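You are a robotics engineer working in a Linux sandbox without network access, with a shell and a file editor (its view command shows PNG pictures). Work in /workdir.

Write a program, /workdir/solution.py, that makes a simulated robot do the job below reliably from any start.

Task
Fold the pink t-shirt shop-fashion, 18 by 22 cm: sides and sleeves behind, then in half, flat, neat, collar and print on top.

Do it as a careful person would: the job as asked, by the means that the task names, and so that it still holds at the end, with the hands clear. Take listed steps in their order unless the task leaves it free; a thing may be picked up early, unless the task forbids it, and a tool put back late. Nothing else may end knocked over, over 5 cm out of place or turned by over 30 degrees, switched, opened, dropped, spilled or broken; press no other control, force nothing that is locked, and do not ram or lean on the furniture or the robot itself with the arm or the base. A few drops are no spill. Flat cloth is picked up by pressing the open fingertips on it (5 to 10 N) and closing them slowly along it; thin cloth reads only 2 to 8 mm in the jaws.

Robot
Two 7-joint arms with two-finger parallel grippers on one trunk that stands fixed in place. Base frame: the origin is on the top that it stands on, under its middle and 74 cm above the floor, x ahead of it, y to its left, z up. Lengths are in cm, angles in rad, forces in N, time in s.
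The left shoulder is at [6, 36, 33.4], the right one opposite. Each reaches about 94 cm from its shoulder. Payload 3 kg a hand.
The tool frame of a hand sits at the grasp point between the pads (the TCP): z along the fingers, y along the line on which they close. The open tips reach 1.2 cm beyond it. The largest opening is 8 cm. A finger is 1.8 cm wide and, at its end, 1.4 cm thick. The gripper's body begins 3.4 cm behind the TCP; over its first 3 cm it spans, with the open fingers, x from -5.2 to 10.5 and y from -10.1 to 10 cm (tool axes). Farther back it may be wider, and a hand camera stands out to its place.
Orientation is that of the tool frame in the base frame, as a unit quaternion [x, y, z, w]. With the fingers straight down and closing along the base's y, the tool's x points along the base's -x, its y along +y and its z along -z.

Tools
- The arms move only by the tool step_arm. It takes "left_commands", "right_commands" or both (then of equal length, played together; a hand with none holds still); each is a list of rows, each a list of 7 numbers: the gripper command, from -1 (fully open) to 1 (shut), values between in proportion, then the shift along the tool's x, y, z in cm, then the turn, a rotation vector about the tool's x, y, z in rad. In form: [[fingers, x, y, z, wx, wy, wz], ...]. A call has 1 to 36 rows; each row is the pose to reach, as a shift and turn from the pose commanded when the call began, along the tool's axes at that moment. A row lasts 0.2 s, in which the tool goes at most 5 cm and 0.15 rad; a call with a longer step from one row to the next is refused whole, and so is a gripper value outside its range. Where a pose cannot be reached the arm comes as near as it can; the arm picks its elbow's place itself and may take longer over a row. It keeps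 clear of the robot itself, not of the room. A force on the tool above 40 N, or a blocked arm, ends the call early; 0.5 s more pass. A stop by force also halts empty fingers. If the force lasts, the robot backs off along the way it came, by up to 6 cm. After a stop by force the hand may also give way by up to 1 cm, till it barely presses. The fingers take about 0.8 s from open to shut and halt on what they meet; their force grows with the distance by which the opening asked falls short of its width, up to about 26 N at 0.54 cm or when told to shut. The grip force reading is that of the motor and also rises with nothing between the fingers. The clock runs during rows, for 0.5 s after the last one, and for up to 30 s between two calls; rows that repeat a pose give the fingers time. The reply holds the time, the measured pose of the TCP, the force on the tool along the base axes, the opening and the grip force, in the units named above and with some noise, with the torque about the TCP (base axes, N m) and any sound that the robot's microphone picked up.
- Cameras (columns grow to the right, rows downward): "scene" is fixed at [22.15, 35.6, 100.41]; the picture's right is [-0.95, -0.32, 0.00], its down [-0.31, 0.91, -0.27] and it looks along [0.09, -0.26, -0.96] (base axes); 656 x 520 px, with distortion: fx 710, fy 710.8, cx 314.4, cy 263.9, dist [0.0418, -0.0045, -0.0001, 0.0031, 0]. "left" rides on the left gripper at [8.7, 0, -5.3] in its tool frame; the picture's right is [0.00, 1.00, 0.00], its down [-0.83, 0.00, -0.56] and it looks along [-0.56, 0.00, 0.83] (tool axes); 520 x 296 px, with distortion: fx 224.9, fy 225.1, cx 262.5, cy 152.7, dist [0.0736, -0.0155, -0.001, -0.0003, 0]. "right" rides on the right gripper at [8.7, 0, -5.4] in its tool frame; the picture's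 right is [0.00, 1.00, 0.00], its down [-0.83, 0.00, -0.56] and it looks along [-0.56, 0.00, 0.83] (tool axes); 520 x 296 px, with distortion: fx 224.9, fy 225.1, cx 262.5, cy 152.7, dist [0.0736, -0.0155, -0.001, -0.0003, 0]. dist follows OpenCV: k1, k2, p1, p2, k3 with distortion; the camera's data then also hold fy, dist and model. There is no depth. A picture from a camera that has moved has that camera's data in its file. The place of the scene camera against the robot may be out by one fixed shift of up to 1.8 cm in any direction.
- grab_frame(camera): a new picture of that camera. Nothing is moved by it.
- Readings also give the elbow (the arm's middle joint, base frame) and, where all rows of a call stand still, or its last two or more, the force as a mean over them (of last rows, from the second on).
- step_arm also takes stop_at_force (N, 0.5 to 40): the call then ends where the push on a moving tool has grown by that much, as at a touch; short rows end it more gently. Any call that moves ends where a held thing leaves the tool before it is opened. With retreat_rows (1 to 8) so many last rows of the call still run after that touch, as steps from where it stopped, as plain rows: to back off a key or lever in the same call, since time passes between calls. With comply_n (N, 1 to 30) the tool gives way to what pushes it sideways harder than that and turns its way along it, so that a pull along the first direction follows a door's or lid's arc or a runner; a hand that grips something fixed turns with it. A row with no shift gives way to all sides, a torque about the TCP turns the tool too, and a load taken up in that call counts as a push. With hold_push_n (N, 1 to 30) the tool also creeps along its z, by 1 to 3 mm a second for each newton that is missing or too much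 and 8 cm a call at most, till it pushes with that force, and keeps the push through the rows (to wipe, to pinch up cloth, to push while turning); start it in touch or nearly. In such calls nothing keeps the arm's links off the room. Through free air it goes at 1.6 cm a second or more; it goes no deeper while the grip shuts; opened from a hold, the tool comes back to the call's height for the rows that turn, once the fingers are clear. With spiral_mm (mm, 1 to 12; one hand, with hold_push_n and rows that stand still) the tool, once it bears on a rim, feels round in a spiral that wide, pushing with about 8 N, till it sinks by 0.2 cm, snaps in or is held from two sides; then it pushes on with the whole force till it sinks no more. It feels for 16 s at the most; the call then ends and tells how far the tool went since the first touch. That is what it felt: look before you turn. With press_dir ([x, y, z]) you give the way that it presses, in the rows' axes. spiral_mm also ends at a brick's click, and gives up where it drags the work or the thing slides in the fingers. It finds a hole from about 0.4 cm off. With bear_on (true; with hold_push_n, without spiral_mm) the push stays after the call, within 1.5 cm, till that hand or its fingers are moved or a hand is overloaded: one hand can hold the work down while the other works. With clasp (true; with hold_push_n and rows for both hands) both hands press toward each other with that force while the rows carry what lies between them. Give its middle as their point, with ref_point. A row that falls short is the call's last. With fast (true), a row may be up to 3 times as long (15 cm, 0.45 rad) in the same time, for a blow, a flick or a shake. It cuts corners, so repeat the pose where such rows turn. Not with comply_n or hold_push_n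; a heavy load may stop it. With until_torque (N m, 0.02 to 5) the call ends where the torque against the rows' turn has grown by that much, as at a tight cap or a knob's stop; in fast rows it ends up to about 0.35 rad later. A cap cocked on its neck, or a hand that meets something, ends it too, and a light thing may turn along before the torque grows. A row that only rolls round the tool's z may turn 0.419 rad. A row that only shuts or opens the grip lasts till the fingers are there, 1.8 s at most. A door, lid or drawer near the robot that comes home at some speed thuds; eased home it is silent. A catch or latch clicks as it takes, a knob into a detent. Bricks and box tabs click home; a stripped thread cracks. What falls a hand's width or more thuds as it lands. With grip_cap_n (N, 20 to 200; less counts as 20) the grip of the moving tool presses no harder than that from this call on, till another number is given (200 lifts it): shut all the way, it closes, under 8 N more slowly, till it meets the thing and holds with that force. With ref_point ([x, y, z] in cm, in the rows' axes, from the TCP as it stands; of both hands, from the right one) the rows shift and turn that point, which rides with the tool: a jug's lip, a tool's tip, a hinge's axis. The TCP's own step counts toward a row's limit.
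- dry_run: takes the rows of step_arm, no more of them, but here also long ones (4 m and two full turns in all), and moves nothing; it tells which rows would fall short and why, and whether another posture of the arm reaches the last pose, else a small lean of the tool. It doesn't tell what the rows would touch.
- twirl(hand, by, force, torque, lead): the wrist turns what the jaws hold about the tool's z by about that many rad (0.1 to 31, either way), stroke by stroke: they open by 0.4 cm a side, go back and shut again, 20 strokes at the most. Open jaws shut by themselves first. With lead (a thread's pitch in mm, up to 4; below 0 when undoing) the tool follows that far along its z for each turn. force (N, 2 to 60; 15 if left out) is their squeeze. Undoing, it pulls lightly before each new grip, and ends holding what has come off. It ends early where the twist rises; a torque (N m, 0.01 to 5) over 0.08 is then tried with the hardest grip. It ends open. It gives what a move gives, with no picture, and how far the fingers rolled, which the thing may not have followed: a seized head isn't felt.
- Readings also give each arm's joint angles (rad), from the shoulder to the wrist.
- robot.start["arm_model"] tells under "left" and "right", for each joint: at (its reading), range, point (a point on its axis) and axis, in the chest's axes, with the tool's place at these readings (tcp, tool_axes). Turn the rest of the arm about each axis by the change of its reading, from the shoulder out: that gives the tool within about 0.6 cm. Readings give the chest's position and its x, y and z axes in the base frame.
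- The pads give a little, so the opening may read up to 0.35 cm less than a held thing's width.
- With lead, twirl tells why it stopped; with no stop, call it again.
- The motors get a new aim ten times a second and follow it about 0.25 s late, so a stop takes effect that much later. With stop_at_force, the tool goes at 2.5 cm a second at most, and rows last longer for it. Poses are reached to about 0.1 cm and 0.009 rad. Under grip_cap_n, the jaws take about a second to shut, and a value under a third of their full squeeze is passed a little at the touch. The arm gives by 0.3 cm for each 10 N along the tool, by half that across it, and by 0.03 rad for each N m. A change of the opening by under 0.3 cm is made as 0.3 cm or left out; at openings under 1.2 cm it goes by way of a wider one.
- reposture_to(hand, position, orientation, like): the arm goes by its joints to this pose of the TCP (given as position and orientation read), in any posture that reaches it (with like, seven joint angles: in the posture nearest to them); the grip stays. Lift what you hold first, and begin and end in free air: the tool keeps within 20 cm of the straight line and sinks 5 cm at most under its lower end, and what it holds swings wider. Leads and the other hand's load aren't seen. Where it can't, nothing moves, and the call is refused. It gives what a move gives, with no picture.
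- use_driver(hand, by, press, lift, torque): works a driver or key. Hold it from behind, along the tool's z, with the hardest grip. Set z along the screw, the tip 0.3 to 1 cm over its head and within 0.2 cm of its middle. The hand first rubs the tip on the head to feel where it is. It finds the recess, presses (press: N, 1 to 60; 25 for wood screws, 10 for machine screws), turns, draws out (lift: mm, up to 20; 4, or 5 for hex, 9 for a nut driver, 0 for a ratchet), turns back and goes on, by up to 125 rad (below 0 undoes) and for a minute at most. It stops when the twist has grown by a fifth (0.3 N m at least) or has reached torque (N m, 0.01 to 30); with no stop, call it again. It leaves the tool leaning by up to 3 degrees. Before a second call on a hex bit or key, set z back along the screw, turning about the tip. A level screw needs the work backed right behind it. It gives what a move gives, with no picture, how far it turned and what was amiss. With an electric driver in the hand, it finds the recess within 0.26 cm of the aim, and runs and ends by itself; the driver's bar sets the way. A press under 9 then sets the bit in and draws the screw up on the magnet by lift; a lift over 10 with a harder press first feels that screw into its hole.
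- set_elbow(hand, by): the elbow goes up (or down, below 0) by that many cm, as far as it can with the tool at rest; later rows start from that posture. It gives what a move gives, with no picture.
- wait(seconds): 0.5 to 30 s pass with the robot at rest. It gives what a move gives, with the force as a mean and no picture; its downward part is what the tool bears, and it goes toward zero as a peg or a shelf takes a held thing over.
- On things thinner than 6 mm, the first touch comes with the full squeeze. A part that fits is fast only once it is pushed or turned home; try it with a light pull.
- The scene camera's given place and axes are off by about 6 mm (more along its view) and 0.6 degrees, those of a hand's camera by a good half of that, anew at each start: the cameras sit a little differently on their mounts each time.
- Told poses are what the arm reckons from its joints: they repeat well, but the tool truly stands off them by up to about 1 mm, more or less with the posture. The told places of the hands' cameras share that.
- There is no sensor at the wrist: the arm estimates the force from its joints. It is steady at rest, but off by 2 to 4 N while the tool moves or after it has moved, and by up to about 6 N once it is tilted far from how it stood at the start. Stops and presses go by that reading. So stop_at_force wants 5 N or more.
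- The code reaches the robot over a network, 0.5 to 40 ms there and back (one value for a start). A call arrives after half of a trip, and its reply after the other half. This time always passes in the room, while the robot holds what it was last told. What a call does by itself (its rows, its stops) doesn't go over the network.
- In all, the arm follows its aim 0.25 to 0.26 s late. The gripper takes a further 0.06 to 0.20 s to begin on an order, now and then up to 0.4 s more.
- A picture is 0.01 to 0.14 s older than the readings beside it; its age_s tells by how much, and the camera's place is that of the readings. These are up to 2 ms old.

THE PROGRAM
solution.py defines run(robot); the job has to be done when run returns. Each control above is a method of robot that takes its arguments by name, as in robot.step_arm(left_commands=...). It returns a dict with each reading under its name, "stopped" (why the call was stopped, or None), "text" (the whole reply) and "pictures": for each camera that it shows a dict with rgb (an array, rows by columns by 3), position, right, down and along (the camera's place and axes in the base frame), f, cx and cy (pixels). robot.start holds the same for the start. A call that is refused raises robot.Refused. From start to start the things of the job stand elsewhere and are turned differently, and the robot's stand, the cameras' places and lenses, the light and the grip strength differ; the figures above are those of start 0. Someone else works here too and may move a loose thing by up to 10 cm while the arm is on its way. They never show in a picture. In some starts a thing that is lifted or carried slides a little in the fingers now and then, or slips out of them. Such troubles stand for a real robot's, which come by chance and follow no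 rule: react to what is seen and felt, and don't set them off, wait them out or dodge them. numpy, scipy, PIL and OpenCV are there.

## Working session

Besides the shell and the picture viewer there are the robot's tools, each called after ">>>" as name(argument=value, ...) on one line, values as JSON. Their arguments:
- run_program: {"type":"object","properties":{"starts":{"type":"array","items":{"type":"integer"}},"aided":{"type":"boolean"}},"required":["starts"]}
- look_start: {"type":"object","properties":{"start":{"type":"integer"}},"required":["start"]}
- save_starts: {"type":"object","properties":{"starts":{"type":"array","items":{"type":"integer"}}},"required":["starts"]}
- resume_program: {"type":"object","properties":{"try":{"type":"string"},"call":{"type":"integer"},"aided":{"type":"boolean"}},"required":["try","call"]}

Start 0 reads:
time_s: 0.0
left_position: [39.43, 55.94, 33.64]
left_orientation: [0.001, 1.0, 0.0, 0.001]
left_force: [0.0, 0.0, 0.0]
left_moment: [0.0, 0.0, 0.0]
left_opening: 8.01
left_grasp_force: 0.0
left_joint angles: [-0.539, -0.492, 0.002, 2.553, 0.002, 1.08, -0.541]
left_elbow: [-0.6, 32.01, 65.09]
right_position: [55.81, 4.57, 34.83]
right_orientation: [0.0, 1.0, 0.0, 0.0]
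right_force: [0.0, 0.0, 0.0]
right_moment: [0.0, 0.0, 0.0]
right_opening: 8.01
right_grasp_force: 0.1
right_joint angles: [0.616, 0.279, 0.075, 1.658, -0.023, 1.206, 0.696]
right_elbow: [19.19, -25.9, 61.48]
chest position: [-0.0, 0.01, 33.41]
chest axes: [[1.0, 0.0004, 0.0], [-0.0004, 1.0, 0.0], [0.0, 0.0, 1.0]]
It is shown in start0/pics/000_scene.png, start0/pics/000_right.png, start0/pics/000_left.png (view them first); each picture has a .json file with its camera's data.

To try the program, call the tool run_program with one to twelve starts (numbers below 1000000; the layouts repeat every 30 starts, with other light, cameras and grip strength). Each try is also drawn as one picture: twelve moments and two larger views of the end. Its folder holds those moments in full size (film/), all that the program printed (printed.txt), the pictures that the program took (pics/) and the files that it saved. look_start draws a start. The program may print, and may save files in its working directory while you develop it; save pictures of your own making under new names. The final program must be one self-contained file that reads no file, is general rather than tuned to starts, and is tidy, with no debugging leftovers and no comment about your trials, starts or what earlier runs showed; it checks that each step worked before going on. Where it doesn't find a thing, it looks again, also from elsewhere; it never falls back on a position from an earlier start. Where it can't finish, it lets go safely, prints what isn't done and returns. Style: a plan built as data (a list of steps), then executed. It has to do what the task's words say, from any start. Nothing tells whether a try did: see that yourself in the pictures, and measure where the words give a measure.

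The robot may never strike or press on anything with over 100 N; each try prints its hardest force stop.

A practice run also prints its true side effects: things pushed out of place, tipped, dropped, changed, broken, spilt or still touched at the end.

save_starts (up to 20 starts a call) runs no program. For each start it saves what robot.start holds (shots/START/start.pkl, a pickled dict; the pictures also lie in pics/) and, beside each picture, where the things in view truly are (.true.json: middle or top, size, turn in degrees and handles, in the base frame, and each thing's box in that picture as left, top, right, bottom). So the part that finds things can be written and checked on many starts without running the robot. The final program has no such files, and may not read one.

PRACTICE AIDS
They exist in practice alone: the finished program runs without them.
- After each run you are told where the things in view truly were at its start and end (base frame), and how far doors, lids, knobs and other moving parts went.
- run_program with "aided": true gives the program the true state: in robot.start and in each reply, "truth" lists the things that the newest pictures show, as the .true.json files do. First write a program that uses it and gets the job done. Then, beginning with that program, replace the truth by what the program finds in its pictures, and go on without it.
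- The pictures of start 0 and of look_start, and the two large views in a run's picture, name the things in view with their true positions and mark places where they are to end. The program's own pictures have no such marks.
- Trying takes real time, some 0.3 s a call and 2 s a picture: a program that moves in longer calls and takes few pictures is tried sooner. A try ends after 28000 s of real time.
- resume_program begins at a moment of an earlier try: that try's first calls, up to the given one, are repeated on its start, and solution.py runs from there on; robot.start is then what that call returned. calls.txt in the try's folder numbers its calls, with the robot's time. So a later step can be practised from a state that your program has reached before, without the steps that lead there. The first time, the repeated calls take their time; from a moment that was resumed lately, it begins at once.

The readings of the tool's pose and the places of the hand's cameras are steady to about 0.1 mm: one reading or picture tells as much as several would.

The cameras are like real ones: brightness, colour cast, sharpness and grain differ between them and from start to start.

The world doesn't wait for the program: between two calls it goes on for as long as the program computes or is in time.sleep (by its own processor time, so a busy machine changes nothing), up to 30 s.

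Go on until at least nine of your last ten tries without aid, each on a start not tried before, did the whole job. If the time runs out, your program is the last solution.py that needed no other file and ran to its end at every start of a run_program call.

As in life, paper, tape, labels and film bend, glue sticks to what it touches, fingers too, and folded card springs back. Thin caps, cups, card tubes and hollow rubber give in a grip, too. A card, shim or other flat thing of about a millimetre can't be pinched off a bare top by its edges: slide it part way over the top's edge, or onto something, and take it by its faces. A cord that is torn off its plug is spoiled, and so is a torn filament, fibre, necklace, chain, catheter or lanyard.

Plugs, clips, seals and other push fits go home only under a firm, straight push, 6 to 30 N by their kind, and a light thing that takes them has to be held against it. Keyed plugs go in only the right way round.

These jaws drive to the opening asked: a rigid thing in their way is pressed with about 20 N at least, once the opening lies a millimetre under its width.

```bash
cd /workdir; ls -laR . | head -50; cat start0/pics/*.json; nproc; free -g; python3 -V; pip list 2>/dev/null
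```

```text
.:
total 16
drwxr-xr-x  4 agent agent 4096 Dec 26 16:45 .
drwxr-xr-x 22 root  root  4096 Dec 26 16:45 ..
drwxr-xr-x  2 agent agent 4096 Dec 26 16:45 pics
drwxr-xr-x  3 agent agent 4096 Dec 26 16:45 start0

./pics:
total 8
drwxr-xr-x 2 agent agent 4096 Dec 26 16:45 .
drwxr-xr-x 4 agent agent 4096 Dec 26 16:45 ..

./start0:
total 12
drwxr-xr-x 3 agent agent 4096 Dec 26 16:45 .
drwxr-xr-x 4 agent agent 4096 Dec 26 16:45 ..
drwxr-xr-x 2 agent agent 4096 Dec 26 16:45 pics

./start0/pics:
total 724
drwxr-xr-x 2 agent agent   4096 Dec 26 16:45 .
drwxr-xr-x 3 agent agent   4096 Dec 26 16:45 ..
-rw-r--r-- 1 agent agent    270 Jan  1  1970 000_left.json
-rw-r--r-- 1 agent agent 177350 Jan  1  1970 000_left.png
-rw-r--r-- 1 agent agent    268 Jan  1  1970 000_right.json
-rw-r--r-- 1 agent agent 168886 Jan  1  1970 000_right.png
-rw-r--r-- 1 agent agent    273 Jan  1  1970 000_scene.json
-rw-r--r-- 1 agent agent 365358 Jan  1  1970 000_scene.png
{"position": [30.74, 55.93, 38.95], "right": [0.0014, 1.0, -0.0], "down": [0.8265, -0.0012, 0.5629], "along": [0.5629, -0.0008, -0.8265], "f": 224.9, "cx": 262.5, "cy": 152.7, "fy": 225.1, "dist": [0.0736, -0.0155, -0.001, -0.0003, 0], "model": "radial", "age_s": 0.024}{"position": [47.18, 4.6, 40.19], "right": [-0.0007, 1.0, 0.0007], "down": [0.8273, 0.0001, 0.5616], "along": [0.5616, 0.001, -0.8273], "f": 224.9, "cx": 262.5, "cy": 152.7, "fy": 225.1, "dist": [0.0736, -0.0155, -0.001, -0.0003, 0], "model": "radial", "age_s": 0.032}{"position": [22.15, 35.6, 100.41], "right": [-0.9466, -0.3224, 0.0], "down": [-0.3101, 0.9106, -0.2731], "along": [0.088, -0.2585, -0.962], "f": 710.0, "cx": 314.4, "cy": 263.9, "fy": 710.8, "dist": [0.0418, -0.0045, -0.0001, 0.0031, 0], "model": "radial", "age_s": 0.096}2
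               total        used        free      shared  buff/cache   available
Mem:               3           0           3           0           0           3
Swap:              0           0           0
Python 3.13.15
```

View /workdir/start0/pics/000_scene.png

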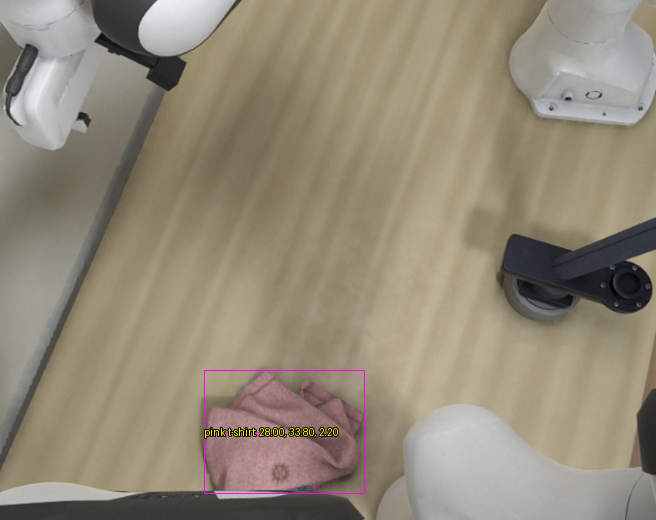

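View /workdir/start0/pics/000_right.png

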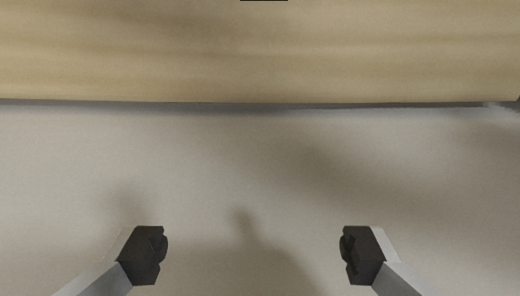

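View /workdir/start0/pics/000_left.png

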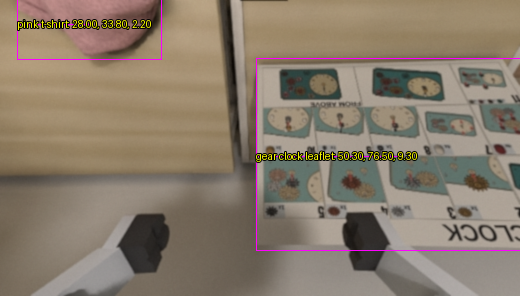

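>>> save_starts(starts=[0,1,2,3,4,5,6,7,8,9,10,11,12,13,14,15,16,17,18,19])

```text
shots/0: start.pkl, pics/000_scene.true.json, pics/000_right.true.json, pics/000_left.true.json
shots/1: start.pkl, pics/000_scene.true.json, pics/000_right.true.json, pics/000_left.true.json
shots/2: start.pkl, pics/000_scene.true.json, pics/000_right.true.json, pics/000_left.true.json
shots/3: start.pkl, pics/000_scene.true.json, pics/000_right.true.json, pics/000_left.true.json
shots/4: start.pkl, pics/000_scene.true.json, pics/000_right.true.json, pics/000_left.true.json
shots/5: start.pkl, pics/000_scene.true.json, pics/000_right.true.json, pics/000_left.true.json
shots/6: start.pkl, pics/000_scene.true.json, pics/000_right.true.json, pics/000_left.true.json
shots/7: start.pkl, pics/000_scene.true.json, pics/000_right.true.json, pics/000_left.true.json
shots/8: start.pkl, pics/000_scene.true.json, pics/000_right.true.json, pics/000_left.true.json
shots/9: start.pkl, pics/000_scene.true.json, pics/000_right.true.json, pics/000_left.true.json
shots/10: start.pkl, pics/000_scene.true.json, pics/000_right.true.json, pics/000_left.true.json
shots/11: start.pkl, pics/000_scene.true.json, pics/000_right.true.json, pics/000_left.true.json
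shots/12: start.pkl, pics/000_scene.true.json, pics/000_right.true.json, pics/000_left.true.json
shots/13: start.pkl, pics/000_scene.true.json, pics/000_right.true.json, pics/000_left.true.json
shots/14: start.pkl, pics/000_scene.true.json, pics/000_right.true.json, pics/000_left.true.json
shots/15: start.pkl, pics/000_scene.true.json, pics/000_right.true.json, pics/000_left.true.json
shots/16: start.pkl, pics/000_scene.true.json, pics/000_right.true.json, pics/000_left.true.json
shots/17: start.pkl, pics/000_scene.true.json, pics/000_right.true.json, pics/000_left.true.json
shots/18: start.pkl, pics/000_scene.true.json, pics/000_right.true.json, pics/000_left.true.json
shots/19: start.pkl, pics/000_scene.true.json, pics/000_right.true.json, pics/000_left.true.json
```

>>> look_start(start=1)

```text
time_s: 0.0
left_position: [45.58, 47.75, 36.15]
left_orientation: [-0.002, 1.0, -0.001, -0.001]
left_force: [0.0, 0.0, 0.0]
left_moment: [0.0, 0.0, 0.0]
left_opening: 7.99
left_grasp_force: 0.0
left_joint angles: [-0.278, -0.431, -0.01, 2.436, -0.003, 1.14, -0.283]
left_elbow: [0.39, 34.51, 65.62]
right_position: [55.2, 9.43, 30.0]
right_orientation: [0.0, 1.0, 0.0, 0.0]
right_force: [0.0, 0.0, 0.0]
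right_moment: [0.0, 0.0, 0.0]
right_opening: 7.99
right_grasp_force: 0.1
right_joint angles: [0.67, 0.398, 0.087, 1.607, -0.038, 1.136, 0.768]
right_elbow: [21.1, -23.09, 59.27]
chest position: [0.0, -0.01, 33.4]
chest axes: [[1.0, 0.0004, 0.0], [-0.0004, 1.0, 0.0], [0.0, 0.0, 1.0]]
pictures: runs/002_start1/pics/000_scene.png, runs/002_start1/pics/000_right.png, runs/002_start1/pics/000_left.png
```

```bash
cd /workdir; cat shots/0/pics/*.true.json; echo; cat shots/1/pics/*scene.true.json; python3 -c "
import pickle,numpy as np,cv2,scipy
print(cv2.__version__,scipy.__version__,np.__version__)
s=pickle.load(open('shots/0/start.pkl','rb'))
for k,v in s.items():
    if k=='pictures':
        for c,p in v.items(): print(c,{a:(b if a!='rgb' else b.shape) for a,b in p.items()})
    else: print(k,v)
"; python3 -c "help('modules')" 2>/dev/null | head -100; which gcc g++ cc clang
```

```text
{"time_s": 0.0, "things": [{"name": "pink t-shirt", "centre": [28.0, 33.8, 2.2], "corners": [[18.6, 24.9, 0.6], [33.0, 23.8, 1.5], [37.0, 37.0, 1.7], [21.8, 43.0, 1.1]], "top_z": 6.5, "own_corners": [[31.8, 29.7, 0.3], [27.3, 34.0, 0.2], [32.9, 38.8, 0.1], [18.4, 26.1, 0.2]], "lies_open": 0.22, "neck": [23.3, 37.1, 0.2], "box": [17, -7, 161, 59]}, {"name": "gear clock leaflet", "centre": [50.3, 76.5, 9.3], "size": [42.0, 19.3, 26.5], "yaw": -90.0, "tilt": 0, "foot_top_z": [-4.0, 22.5], "box": [256, 58, 542, 250]}]}{"time_s": 0.0, "things": [{"name": "pink t-shirt", "centre": [28.0, 33.8, 2.2], "corners": [[18.6, 24.9, 0.6], [33.0, 23.8, 1.5], [37.0, 37.0, 1.7], [21.8, 43.0, 1.1]], "top_z": 6.5, "own_corners": [[31.8, 29.7, 0.3], [27.3, 34.0, 0.2], [32.9, 38.8, 0.1], [18.4, 26.1, 0.2]], "lies_open": 0.22, "neck": [23.3, 37.1, 0.2]}, {"name": "gear clock leaflet", "centre": [50.3, 76.5, 9.3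], "size": [42.0, 19.3, 26.5], "yaw": -90.0, "tilt": 0, "foot_top_z": [-4.0, 22.5]}]}{"time_s": 0.0, "things": [{"name": "pink t-shirt", "centre": [28.0, 33.8, 2.2], "corners": [[18.6, 24.9, 0.6], [33.0, 23.8, 1.5], [37.0, 37.0, 1.7], [21.8, 43.0, 1.1]], "top_z": 6.5, "own_corners": [[31.8, 29.7, 0.3], [27.3, 34.0, 0.2], [32.9, 38.8, 0.1], [18.4, 26.1, 0.2]], "lies_open": 0.22, "neck": [23.3, 37.1, 0.2], "box": [204, 370, 364, 493]}, {"name": "gear clock leaflet", "centre": [50.3, 76.5, 9.3], "size": [42.0, 19.3, 26.5], "yaw": -90.0, "tilt": 0, "foot_top_z": [-4.0, 22.5]}]}
{"time_s": 0.0, "things": [{"name": "pink t-shirt", "centre": [29.2, 36.5, 2.2], "corners": [[21.0, 26.6, 0.5], [35.4, 27.2, 1.5], [37.7, 40.8, 1.7], [21.9, 44.9, 1.0]], "top_z": 6.5, "own_corners": [[33.5, 32.9, 0.3], [28.5, 36.6, 0.2], [33.5, 42.1, 0.1], [20.7, 27.7, 0.2]], "lies_open": 0.22, "neck": [24.1, 39.2, 0.2], "box": [328, 233, 501, 403]}]}4.12.0 1.16.1 2.3.5
stopped None
text time_s: 0.0
left_position: [39.43, 55.94, 33.64]
left_orientation: [0.001, 1.0, 0.0, 0.001]
left_force: [0.0, 0.0, 0.0]
left_moment: [0.0, 0.0, 0.0]
left_opening: 8.01
left_grasp_force: 0.0
left_joint angles: [-0.539, -0.492, 0.002, 2.553, 0.002, 1.08, -0.541]
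left_elbow: [-0.6, 32.01, 65.09]
right_position: [55.81, 4.57, 34.83]
right_orientation: [0.0, 1.0, 0.0, 0.0]
right_force: [0.0, 0.0, 0.0]
right_moment: [0.0, 0.0, 0.0]
right_opening: 8.01
right_grasp_force: 0.1
right_joint angles: [0.616, 0.279, 0.075, 1.658, -0.023, 1.206, 0.696]
right_elbow: [19.19, -25.9, 61.48]
chest position: [-0.0, 0.01, 33.41]
chest axes: [[1.0, 0.0004, 0.0], [-0.0004, 1.0, 0.0], [0.0, 0.0, 1.0]]
time_s 0.0
left_position [39.43, 55.94, 33.64]
left_orientation [0.001, 1.0, 0.0, 0.001]
left_force [0.0, 0.0, 0.0]
left_moment [0.0, 0.0, 0.0]
left_opening 8.01
left_grasp_force 0.0
left_joint angles [-0.539, -0.492, 0.002, 2.553, 0.002, 1.08, -0.541]
left_elbow [-0.6, 32.01, 65.09]
right_position [55.81, 4.57, 34.83]
right_orientation [0.0, 1.0, 0.0, 0.0]
right_force [0.0, 0.0, 0.0]
right_moment [0.0, 0.0, 0.0]
right_opening 8.01
right_grasp_force 0.1
right_joint angles [0.616, 0.279, 0.075, 1.658, -0.023, 1.206, 0.696]
right_elbow [19.19, -25.9, 61.48]
chest position [-0.0, 0.01, 33.41]
chest axes [[1.0, 0.0004, 0.0], [-0.0004, 1.0, 0.0], [0.0, 0.0, 1.0]]
scene {'position': array([ 22.15,  35.6 , 100.41]), 'right': array([-0.9466, -0.3224,  0.    ]), 'down': array([-0.3101,  0.9106, -0.2731]), 'along': array([ 0.088 , -0.2585, -0.962 ]), 'f': 710.0, 'cx': 314.4, 'cy': 263.9, 'fy': 710.8, 'dist': array([ 0.0418, -0.0045, -0.0001,  0.0031,  0.    ]), 'model': 'radial', 'age_s': 0.096, 'rgb': (520, 656, 3)}
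right {'position': array([47.18,  4.6 , 40.19]), 'right': array([-7.e-04,  1.e+00,  7.e-04]), 'down': array([8.273e-01, 1.000e-04, 5.616e-01]), 'along': array([ 0.5616,  0.001 , -0.8273]), 'f': 224.9, 'cx': 262.5, 'cy': 152.7, 'fy': 225.1, 'dist': array([ 0.0736, -0.0155, -0.001 , -0.0003,  0.    ]), 'model': 'radial', 'age_s': 0.032, 'rgb': (296, 520, 3)}
left {'position': array([30.74, 55.93, 38.95]), 'right': array([ 0.0014,  1.    , -0.    ]), 'down': array([ 0.8265, -0.0012,  0.5629]), 'along': array([ 5.629e-01, -8.000e-04, -8.265e-01]), 'f': 224.9, 'cx': 262.5, 'cy': 152.7, 'fy': 225.1, 'dist': array([ 0.0736, -0.0155, -0.001 , -0.0003,  0.    ]), 'model': 'radial', 'age_s': 0.024, 'rgb': (296, 520, 3)}
arm_model {'left': {'at': [-0.53931, -0.49253, 0.00192, 2.55359, 0.00227, 1.07966, -0.54018], 'range': [[-2.86234, 2.86234], [-1.72788, 1.72788], [-2.86234, 2.86234], [0.10472, 3.03687], [-2.86234, 2.86234], [-0.57596, 3.12414], [-3.64774, 2.07694]], 'point': [[6.0, 36.0, 0.0], [6.0, 36.0, 0.0], [-6.82, 28.33, 27.85], [-0.57, 32.05, 31.75], [31.86, 51.39, 20.95], [31.86, 51.39, 20.95], [39.43, 55.9, 10.25]], 'axis': [[0.0, 0.0, -1.0], [-0.5135, 0.8581, 0.0], [0.4057, 0.2428, -0.8812], [-0.512, 0.859, 0.0009], [-0.7576, -0.452, 0.4709], [-0.5129, 0.8585, -0.0011], [-0.0012, 0.0005, 1.0]], 'slides': [False, False, False, False, False, False, False], 'tcp': [39.44, 55.89, 0.25], 'tool_axes': [[-1.0, 0.0017, -0.0012], [0.0017, 1.0, -0.0005], [0.0012, -0.0005, -1.0]]}, 'right': {'at': [0.61645, 0.27855, 0.07575, 1.65771, -0.02199, 1.20655, 0.69674], 'range': [[-2.86234, 2.86234], [-1.72788, 1.72788], [-2.86234, 2.86234], [0.10472, 3.03687], [-2.86234, 2.86234], [-0.57596, 3.12414], [-3.64774, 2.07694]], 'point': [[6.0, -36.0, 0.0], [6.0, -36.0, 0.0], [13.09, -30.98, 30.39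], [19.18, -25.9, 28.12], [49.06, -1.12, 22.14], [49.06, -1.12, 22.14], [55.8, 4.53, 11.44]], 'axis': [[0.0, 0.0, 1.0], [-0.5781, 0.816, 0.0], [0.2243, 0.1589, 0.9615], [-0.6358, 0.7716, 0.0208], [0.7163, 0.5998, -0.3565], [-0.642, 0.7667, 0.0002], [-0.0003, 0.0, -1.0]], 'slides': [False, False, False, False, False, False, False], 'tcp': [55.8, 4.53, 1.44], 'tool_axes': [[-1.0, -0.0003, 0.0003], [-0.0003, 1.0, 0.0], [-0.0003, 0.0, -1.0]]}}

Please wait a moment while I gather a list of all available modules...

OpenGL              _stat               fcntl               readline
PIL                 _statistics         filecmp             reprlib
__future__          _string             fileinput           resource
__hello__           _strptime           fnmatch             rlcompleter
__phello__          _struct             fractions           robot_link
_abc                _suggestions        fsspec              runpy
_aix_support        _symtable           ftplib              sched
_android_support    _sysconfig          functools           scipy
_apple_support      _sysconfigdata__linux_x86_64-linux-gnu gc                  secrets
_ast                _testbuffer         genericpath         select
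_asyncio            _testcapi           getopt              selectors
_bisect             _testclinic         getpass             shelve
_blake2             _testclinic_limited gettext             shlex
_bz2                _testexternalinspection glfw                shutil
_codecs             _testimportmultiple glob                signal
_codecs_cn          _testinternalcapi   graphlib            site
_codecs_hk          _testlimitedcapi    grp                 smtplib
_codecs_iso2022     _testmultiphase     gzip                socket
_codecs_jp          _testsinglephase    hashlib             socketserver
_codecs_kr          _thread             heapq               sqlite3
_codecs_tw          _threading_local    hmac                sre_compile
_collections        _tokenize           html                sre_constants
_collections_abc    _tracemalloc        http                sre_parse
_colorize           _typing             idlelib             ssl
_compat_pickle      _uuid               imaplib             stat
_compression        _warnings           importlib           statistics
_contextvars        _weakref            importlib_resources string
_csv                _weakrefset         inspect             stringprep
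_ctypes             _xxtestfuzz         io                  struct
_ctypes_test        _zoneinfo           ipaddress           subprocess
_curses             abc                 itertools           symtable
_curses_panel       absl                json                sys
_datetime           antigravity         keyword             sysconfig
_dbm                argparse            linecache           syslog
_decimal            array               locale              tabnanny
_elementtree        ast                 logging             tarfile
_functools          asyncio             lzma                tempfile
_gdbm               atexit              mailbox             termios
_hashlib            base64              marshal             test
_heapq              bdb                 math                textwrap
_imp                binascii            mimetypes           this
_interpchannels     bisect              mmap                threading
_interpqueues       builtins            modulefinder        time
_interpreters       bz2                 mujoco              timeit
_io                 cProfile            multiprocessing     tkinter
_ios_support        calendar            netrc               token
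_json               cmath               ntpath              tokenize
_locale             cmd                 nturl2path          tomllib
_lsprof             code                numbers             trace
_lzma               codecs              numpy               traceback
_markupbase         codeop              opcode              tracemalloc
_md5                collections         operator            tty
_multibytecodec     colorsys            optparse            turtle
_multiprocessing    compileall          os                  turtledemo
_opcode             concurrent          pathlib             types
_opcode_metadata    configparser        pdb                 typing
_operator           contextlib          pickle              typing_extensions
_osx_support        contextvars         pickletools         unicodedata
_pickle             copy                pkgutil             unittest
_posixshmem         copyreg             platform            urllib
_posixsubprocess    csv                 plistlib            uuid
_py_abc             ctypes              poplib              venv
_pydatetime         curses              posix               warnings
_pydecimal          cv2                 posixpath           wave
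_pyio               dataclasses         pprint              weakref
_pylong             datetime            profile             webbrowser
_pyrepl             dbm                 pstats              wsgiref
_queue              decimal             pty                 xml
_random             difflib             pwd                 xmlrpc
_sha1               dis                 py_compile          xxlimited
_sha2               doctest             pyclbr              xxlimited_35
_sha3               email               pydoc               xxsubtype
_signal             encodings           pydoc_data          zipapp
_sitebuiltins       ensurepip           pyexpat             zipfile
_socket             enum                queue               zipimport
_sqlite3            errno               quopri              zipp
_sre                etils               random              zlib
_ssl                faulthandler        re                  zoneinfo

Enter any module name to get more help.  Or, type "modules spam" to search
for modules whose name or summary contain the string "spam".
which: no gcc in (/usr/local/sbin:/usr/local/bin:/usr/sbin:/usr/bin:/sbin:/bin)
which: no g++ in (/usr/local/sbin:/usr/local/bin:/usr/sbin:/usr/bin:/sbin:/bin)
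which: no cc in (/usr/local/sbin:/usr/local/bin:/usr/sbin:/usr/bin:/sbin:/bin)
which: no clang in (/usr/local/sbin:/usr/local/bin:/usr/sbin:/usr/bin:/sbin:/bin)
```

>>> save_starts(starts=[20,21,22,23,24,25,26,27,28,29,30,31,32,33,34,35,36,37,38,39])

```text
shots/20: start.pkl, pics/000_scene.true.json, pics/000_right.true.json, pics/000_left.true.json
shots/21: start.pkl, pics/000_scene.true.json, pics/000_right.true.json, pics/000_left.true.json
shots/22: start.pkl, pics/000_scene.true.json, pics/000_right.true.json, pics/000_left.true.json
shots/23: start.pkl, pics/000_scene.true.json, pics/000_right.true.json, pics/000_left.true.json
shots/24: start.pkl, pics/000_scene.true.json, pics/000_right.true.json, pics/000_left.true.json
shots/25: start.pkl, pics/000_scene.true.json, pics/000_right.true.json, pics/000_left.true.json
shots/26: start.pkl, pics/000_scene.true.json, pics/000_right.true.json, pics/000_left.true.json
shots/27: start.pkl, pics/000_scene.true.json, pics/000_right.true.json, pics/000_left.true.json
shots/28: start.pkl, pics/000_scene.true.json, pics/000_right.true.json, pics/000_left.true.json
shots/29: start.pkl, pics/000_scene.true.json, pics/000_right.true.json, pics/000_left.true.json
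shots/30: start.pkl, pics/000_scene.true.json, pics/000_right.true.json, pics/000_left.true.json
shots/31: start.pkl, pics/000_scene.true.json, pics/000_right.true.json, pics/000_left.true.json
shots/32: start.pkl, pics/000_scene.true.json, pics/000_right.true.json, pics/000_left.true.json
shots/33: start.pkl, pics/000_scene.true.json, pics/000_right.true.json, pics/000_left.true.json
shots/34: start.pkl, pics/000_scene.true.json, pics/000_right.true.json, pics/000_left.true.json
shots/35: start.pkl, pics/000_scene.true.json, pics/000_right.true.json, pics/000_left.true.json
shots/36: start.pkl, pics/000_scene.true.json, pics/000_right.true.json, pics/000_left.true.json
shots/37: start.pkl, pics/000_scene.true.json, pics/000_right.true.json, pics/000_left.true.json
shots/38: start.pkl, pics/000_scene.true.json, pics/000_right.true.json, pics/000_left.true.json
shots/39: start.pkl, pics/000_scene.true.json, pics/000_right.true.json, pics/000_left.true.json
```

```bash
cd /workdir; mkdir -p dev; cat > dev/sheet.py <<'E'
import pickle,numpy as np,cv2,json,sys
for g in range(0,30,6):
    ims=[]
    for i in range(g,g+6):
        s=pickle.load(open(f'shots/{i}/start.pkl','rb'))
        im=s['pictures']['scene']['rgb'][:,:,::-1].copy()
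        im=cv2.resize(im,(656,520))
        cv2.putText(im,str(i),(10,30),0,1,(0,0,255),2)
        ims.append(im)
    cv2.imwrite(f'dev/sheet{g}.png',np.vstack([np.hstack(ims[:3]),np.hstack(ims[3:])]))
for i in range(40):
    s=pickle.load(open(f'shots/{i}/start.pkl','rb'))
    t=json.load(open(f'shots/{i}/pics/000_scene.true.json'))
    sh=[x for x in t['things'] if 'shirt' in x['name']]
    p=s['pictures']['scene']
    print(i,[ (x['name'],x['centre'],x['top_z'],x['lies_open']) for x in sh],[(x['name'],x['centre']) for x in t['things'] if 'shirt' not in x['name']], p['position'],p['along'].round(2),p['f'],p['rgb'].shape)
E
python3 dev/sheet.py
```

```text
0 [('pink t-shirt', [28.0, 33.8, 2.2], 6.5, 0.22)] [('gear clock leaflet', [50.3, 76.5, 9.3])] [ 22.15  35.6  100.41] [ 0.09 -0.26 -0.96] 710.0 (520, 656, 3)
1 [('pink t-shirt', [29.2, 36.5, 2.2], 6.5, 0.22)] [] [31.32 15.6  92.1 ] [-0.17  0.15 -0.97] 710.0 (520, 656, 3)
2 [('pink t-shirt', [32.2, 25.9, 2.2], 6.5, 0.22)] [] [ 7.07 18.11 88.41] [ 0.39  0.02 -0.92] 624.7 (520, 656, 3)
3 [('pink t-shirt', [35.5, 28.7, 2.2], 6.5, 0.22)] [('gear clock leaflet', [60.4, 71.5, 9.3])] [14.81 27.8  95.24] [ 0.25 -0.29 -0.93] 710.0 (520, 656, 3)
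4 [('pink t-shirt', [33.5, 23.7, 2.2], 6.5, 0.22)] [('gear clock leaflet', [60.3, 71.5, 9.3])] [28.45 21.4  95.41] [-0.1  -0.05 -0.99] 710.0 (520, 656, 3)
5 [('pink t-shirt', [25.8, 23.6, 2.2], 6.5, 0.22)] [('gear clock leaflet', [55.4, 71.5, 9.3])] [-1.04 21.06 89.22] [ 0.41 -0.09 -0.91] 710.0 (520, 656, 3)
6 [('pink t-shirt', [36.6, 26.9, 2.2], 6.5, 0.22)] [('gear clock leaflet', [60.3, 71.5, 9.3])] [14.05 23.45 94.77] [ 0.27 -0.19 -0.94] 710.0 (520, 656, 3)
7 [('pink t-shirt', [33.1, 37.7, 2.2], 6.5, 0.22)] [('gear clock leaflet', [60.3, 76.5, 9.3])] [10.69 31.07 90.85] [ 0.36 -0.22 -0.91] 710.0 (520, 656, 3)
8 [('pink t-shirt', [29.0, 20.4, 2.2], 6.5, 0.22)] [('gear clock leaflet', [55.4, 71.5, 9.3])] [ 3.66 20.18 88.87] [ 0.39 -0.08 -0.92] 672.0 (520, 656, 3)
9 [('pink t-shirt', [37.9, 26.1, 2.2], 6.5, 0.22)] [('gear clock leaflet', [60.4, 76.5, 9.3])] [34.74 29.6  97.64] [-0.15 -0.12 -0.98] 710.0 (520, 656, 3)
10 [('pink t-shirt', [28.5, 25.3, 2.2], 6.5, 0.22)] [('gear clock leaflet', [55.3, 71.5, 9.3])] [53.27  9.57 92.92] [-0.43  0.1  -0.9 ] 710.0 (520, 656, 3)
11 [('pink t-shirt', [35.2, 29.7, 2.2], 6.5, 0.22)] [('gear clock leaflet', [60.3, 71.5, 9.3])] [47.09 43.06 94.25] [-0.29 -0.29 -0.91] 710.0 (520, 656, 3)
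12 [('pink t-shirt', [30.8, 43.1, 2.2], 6.5, 0.22)] [('gear clock leaflet', [60.3, 86.5, 9.3])] [ 9.04 29.58 88.25] [ 0.37 -0.04 -0.93] 710.0 (520, 656, 3)
13 [('pink t-shirt', [30.7, 32.6, 2.2], 6.5, 0.22)] [('gear clock leaflet', [60.3, 76.5, 9.3])] [37.41 34.15 96.48] [-0.2  -0.16 -0.97] 710.0 (520, 656, 3)
14 [('pink t-shirt', [25.0, 52.8, 2.2], 6.5, 0.22)] [] [24.55 48.34 90.31] [ 0.13 -0.28 -0.95] 558.6 (520, 656, 3)
15 [('pink t-shirt', [29.0, 29.6, 2.2], 6.5, 0.22)] [('gear clock leaflet', [55.4, 71.5, 9.3])] [  8.17  36.37 131.06] [ 0.2  -0.24 -0.95] 710.0 (520, 656, 3)
16 [('pink t-shirt', [28.9, 32.4, 2.2], 6.5, 0.22)] [('gear clock leaflet', [60.3, 76.5, 9.3])] [14.97 32.63 92.54] [ 0.24 -0.29 -0.93] 710.0 (520, 656, 3)
17 [('pink t-shirt', [29.1, 28.6, 2.2], 6.5, 0.22)] [('gear clock leaflet', [55.4, 71.5, 9.3])] [52.51 37.   97.07] [-0.39 -0.22 -0.89] 710.0 (520, 656, 3)
18 [('pink t-shirt', [29.6, 32.8, 2.2], 6.5, 0.22)] [('gear clock leaflet', [60.3, 76.5, 9.3])] [56.97 33.05 92.45] [-0.44 -0.13 -0.89] 710.0 (520, 656, 3)
19 [('pink t-shirt', [34.2, 28.3, 2.2], 6.5, 0.22)] [] [ 7.86 23.92 88.54] [ 0.4  -0.05 -0.92] 672.6 (520, 656, 3)
20 [('pink t-shirt', [31.2, 30.4, 2.2], 6.5, 0.22)] [] [16.2   6.17 88.41] [ 0.19  0.39 -0.9 ] 691.3 (520, 656, 3)
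21 [('pink t-shirt', [38.0, 40.4, 2.2], 6.5, 0.22)] [] [23.39 21.85 93.85] [ 0.01  0.08 -1.  ] 710.0 (520, 656, 3)
22 [('pink t-shirt', [36.0, 33.7, 2.2], 6.5, 0.22)] [('gear clock leaflet', [60.3, 76.5, 9.3])] [12.28 22.97 87.62] [ 0.32 -0.04 -0.95] 706.6 (520, 656, 3)
23 [('pink t-shirt', [31.9, 46.4, 2.2], 6.5, 0.22)] [] [28.54 10.32 91.53] [-0.06  0.45 -0.89] 710.0 (520, 656, 3)
24 [('pink t-shirt', [33.1, 31.6, 2.2], 6.5, 0.22)] [('gear clock leaflet', [60.3, 76.5, 9.3])] [ -6.64  30.1  121.88] [ 0.4  -0.11 -0.91] 710.0 (520, 656, 3)
25 [('pink t-shirt', [35.0, 26.2, 2.2], 6.5, 0.22)] [] [61.56 23.44 87.8 ] [-0.46  0.11 -0.88] 710.0 (520, 656, 3)
26 [('pink t-shirt', [29.0, 20.0, 2.2], 6.5, 0.22)] [('gear clock leaflet', [55.3, 71.5, 9.3])] [13.3  16.75 89.74] [ 0.07  0.02 -1.  ] 710.0 (520, 656, 3)
27 [('pink t-shirt', [35.3, 44.6, 2.2], 6.5, 0.22)] [] [ 8.33 11.44 87.  ] [ 0.32  0.35 -0.88] 708.7 (520, 656, 3)
28 [('pink t-shirt', [34.8, 22.8, 2.2], 6.5, 0.22)] [] [44.81 18.85 95.53] [-0.29 -0.   -0.96] 710.0 (520, 656, 3)
29 [('pink t-shirt', [32.0, 26.2, 2.2], 6.5, 0.22)] [('gear clock leaflet', [60.4, 76.5, 9.3])] [ 7.72 27.94 90.52] [ 0.39 -0.15 -0.91] 710.0 (520, 656, 3)
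30 [('pink t-shirt', [28.0, 33.8, 2.2], 6.5, 0.22)] [] [23.54 24.3  95.48] [ 0.06 -0.14 -0.99] 709.7 (520, 656, 3)
31 [('pink t-shirt', [29.2, 36.5, 2.2], 6.5, 0.22)] [('gear clock leaflet', [55.3, 81.5, 9.3])] [16.01 24.66 95.2 ] [ 0.28 -0.03 -0.96] 598.0 (520, 656, 3)
32 [('pink t-shirt', [32.2, 25.9, 2.2], 6.5, 0.22)] [('gear clock leaflet', [60.3, 76.5, 9.3])] [10.47  9.76 89.99] [ 0.21  0.19 -0.96] 710.0 (520, 656, 3)
33 [('pink t-shirt', [35.5, 28.7, 2.2], 6.5, 0.22)] [('gear clock leaflet', [60.3, 71.5, 9.3])] [59.54 27.09 93.94] [-0.44 -0.1  -0.89] 710.0 (520, 656, 3)
34 [('pink t-shirt', [33.5, 23.7, 2.2], 6.5, 0.22)] [('gear clock leaflet', [60.3, 71.5, 9.3])] [49.51 25.93 95.13] [-0.35 -0.09 -0.93] 710.0 (520, 656, 3)
35 [('pink t-shirt', [25.8, 23.6, 2.2], 6.5, 0.22)] [('gear clock leaflet', [55.4, 71.5, 9.3])] [10.64 35.79 96.72] [ 0.23 -0.34 -0.91] 710.0 (520, 656, 3)
36 [('pink t-shirt', [36.6, 26.9, 2.2], 6.5, 0.22)] [('gear clock leaflet', [60.4, 71.5, 9.3])] [15.35 18.38 94.51] [ 0.27 -0.07 -0.96] 696.1 (520, 656, 3)
37 [('pink t-shirt', [33.1, 37.6, 2.2], 6.5, 0.22)] [] [36.97 -2.38 88.96] [-0.22  0.38 -0.9 ] 710.0 (520, 656, 3)
38 [('pink t-shirt', [29.0, 20.4, 2.2], 6.5, 0.22)] [('gear clock leaflet', [55.3, 71.5, 9.3])] [ 5.94 26.57 93.16] [ 0.32 -0.24 -0.91] 710.0 (520, 656, 3)
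39 [('pink t-shirt', [37.9, 26.1, 2.2], 6.5, 0.22)] [('gear clock leaflet', [60.3, 76.5, 9.3])] [21.45 32.39 97.17] [ 0.13 -0.29 -0.95] 710.0 (520, 656, 3)
```

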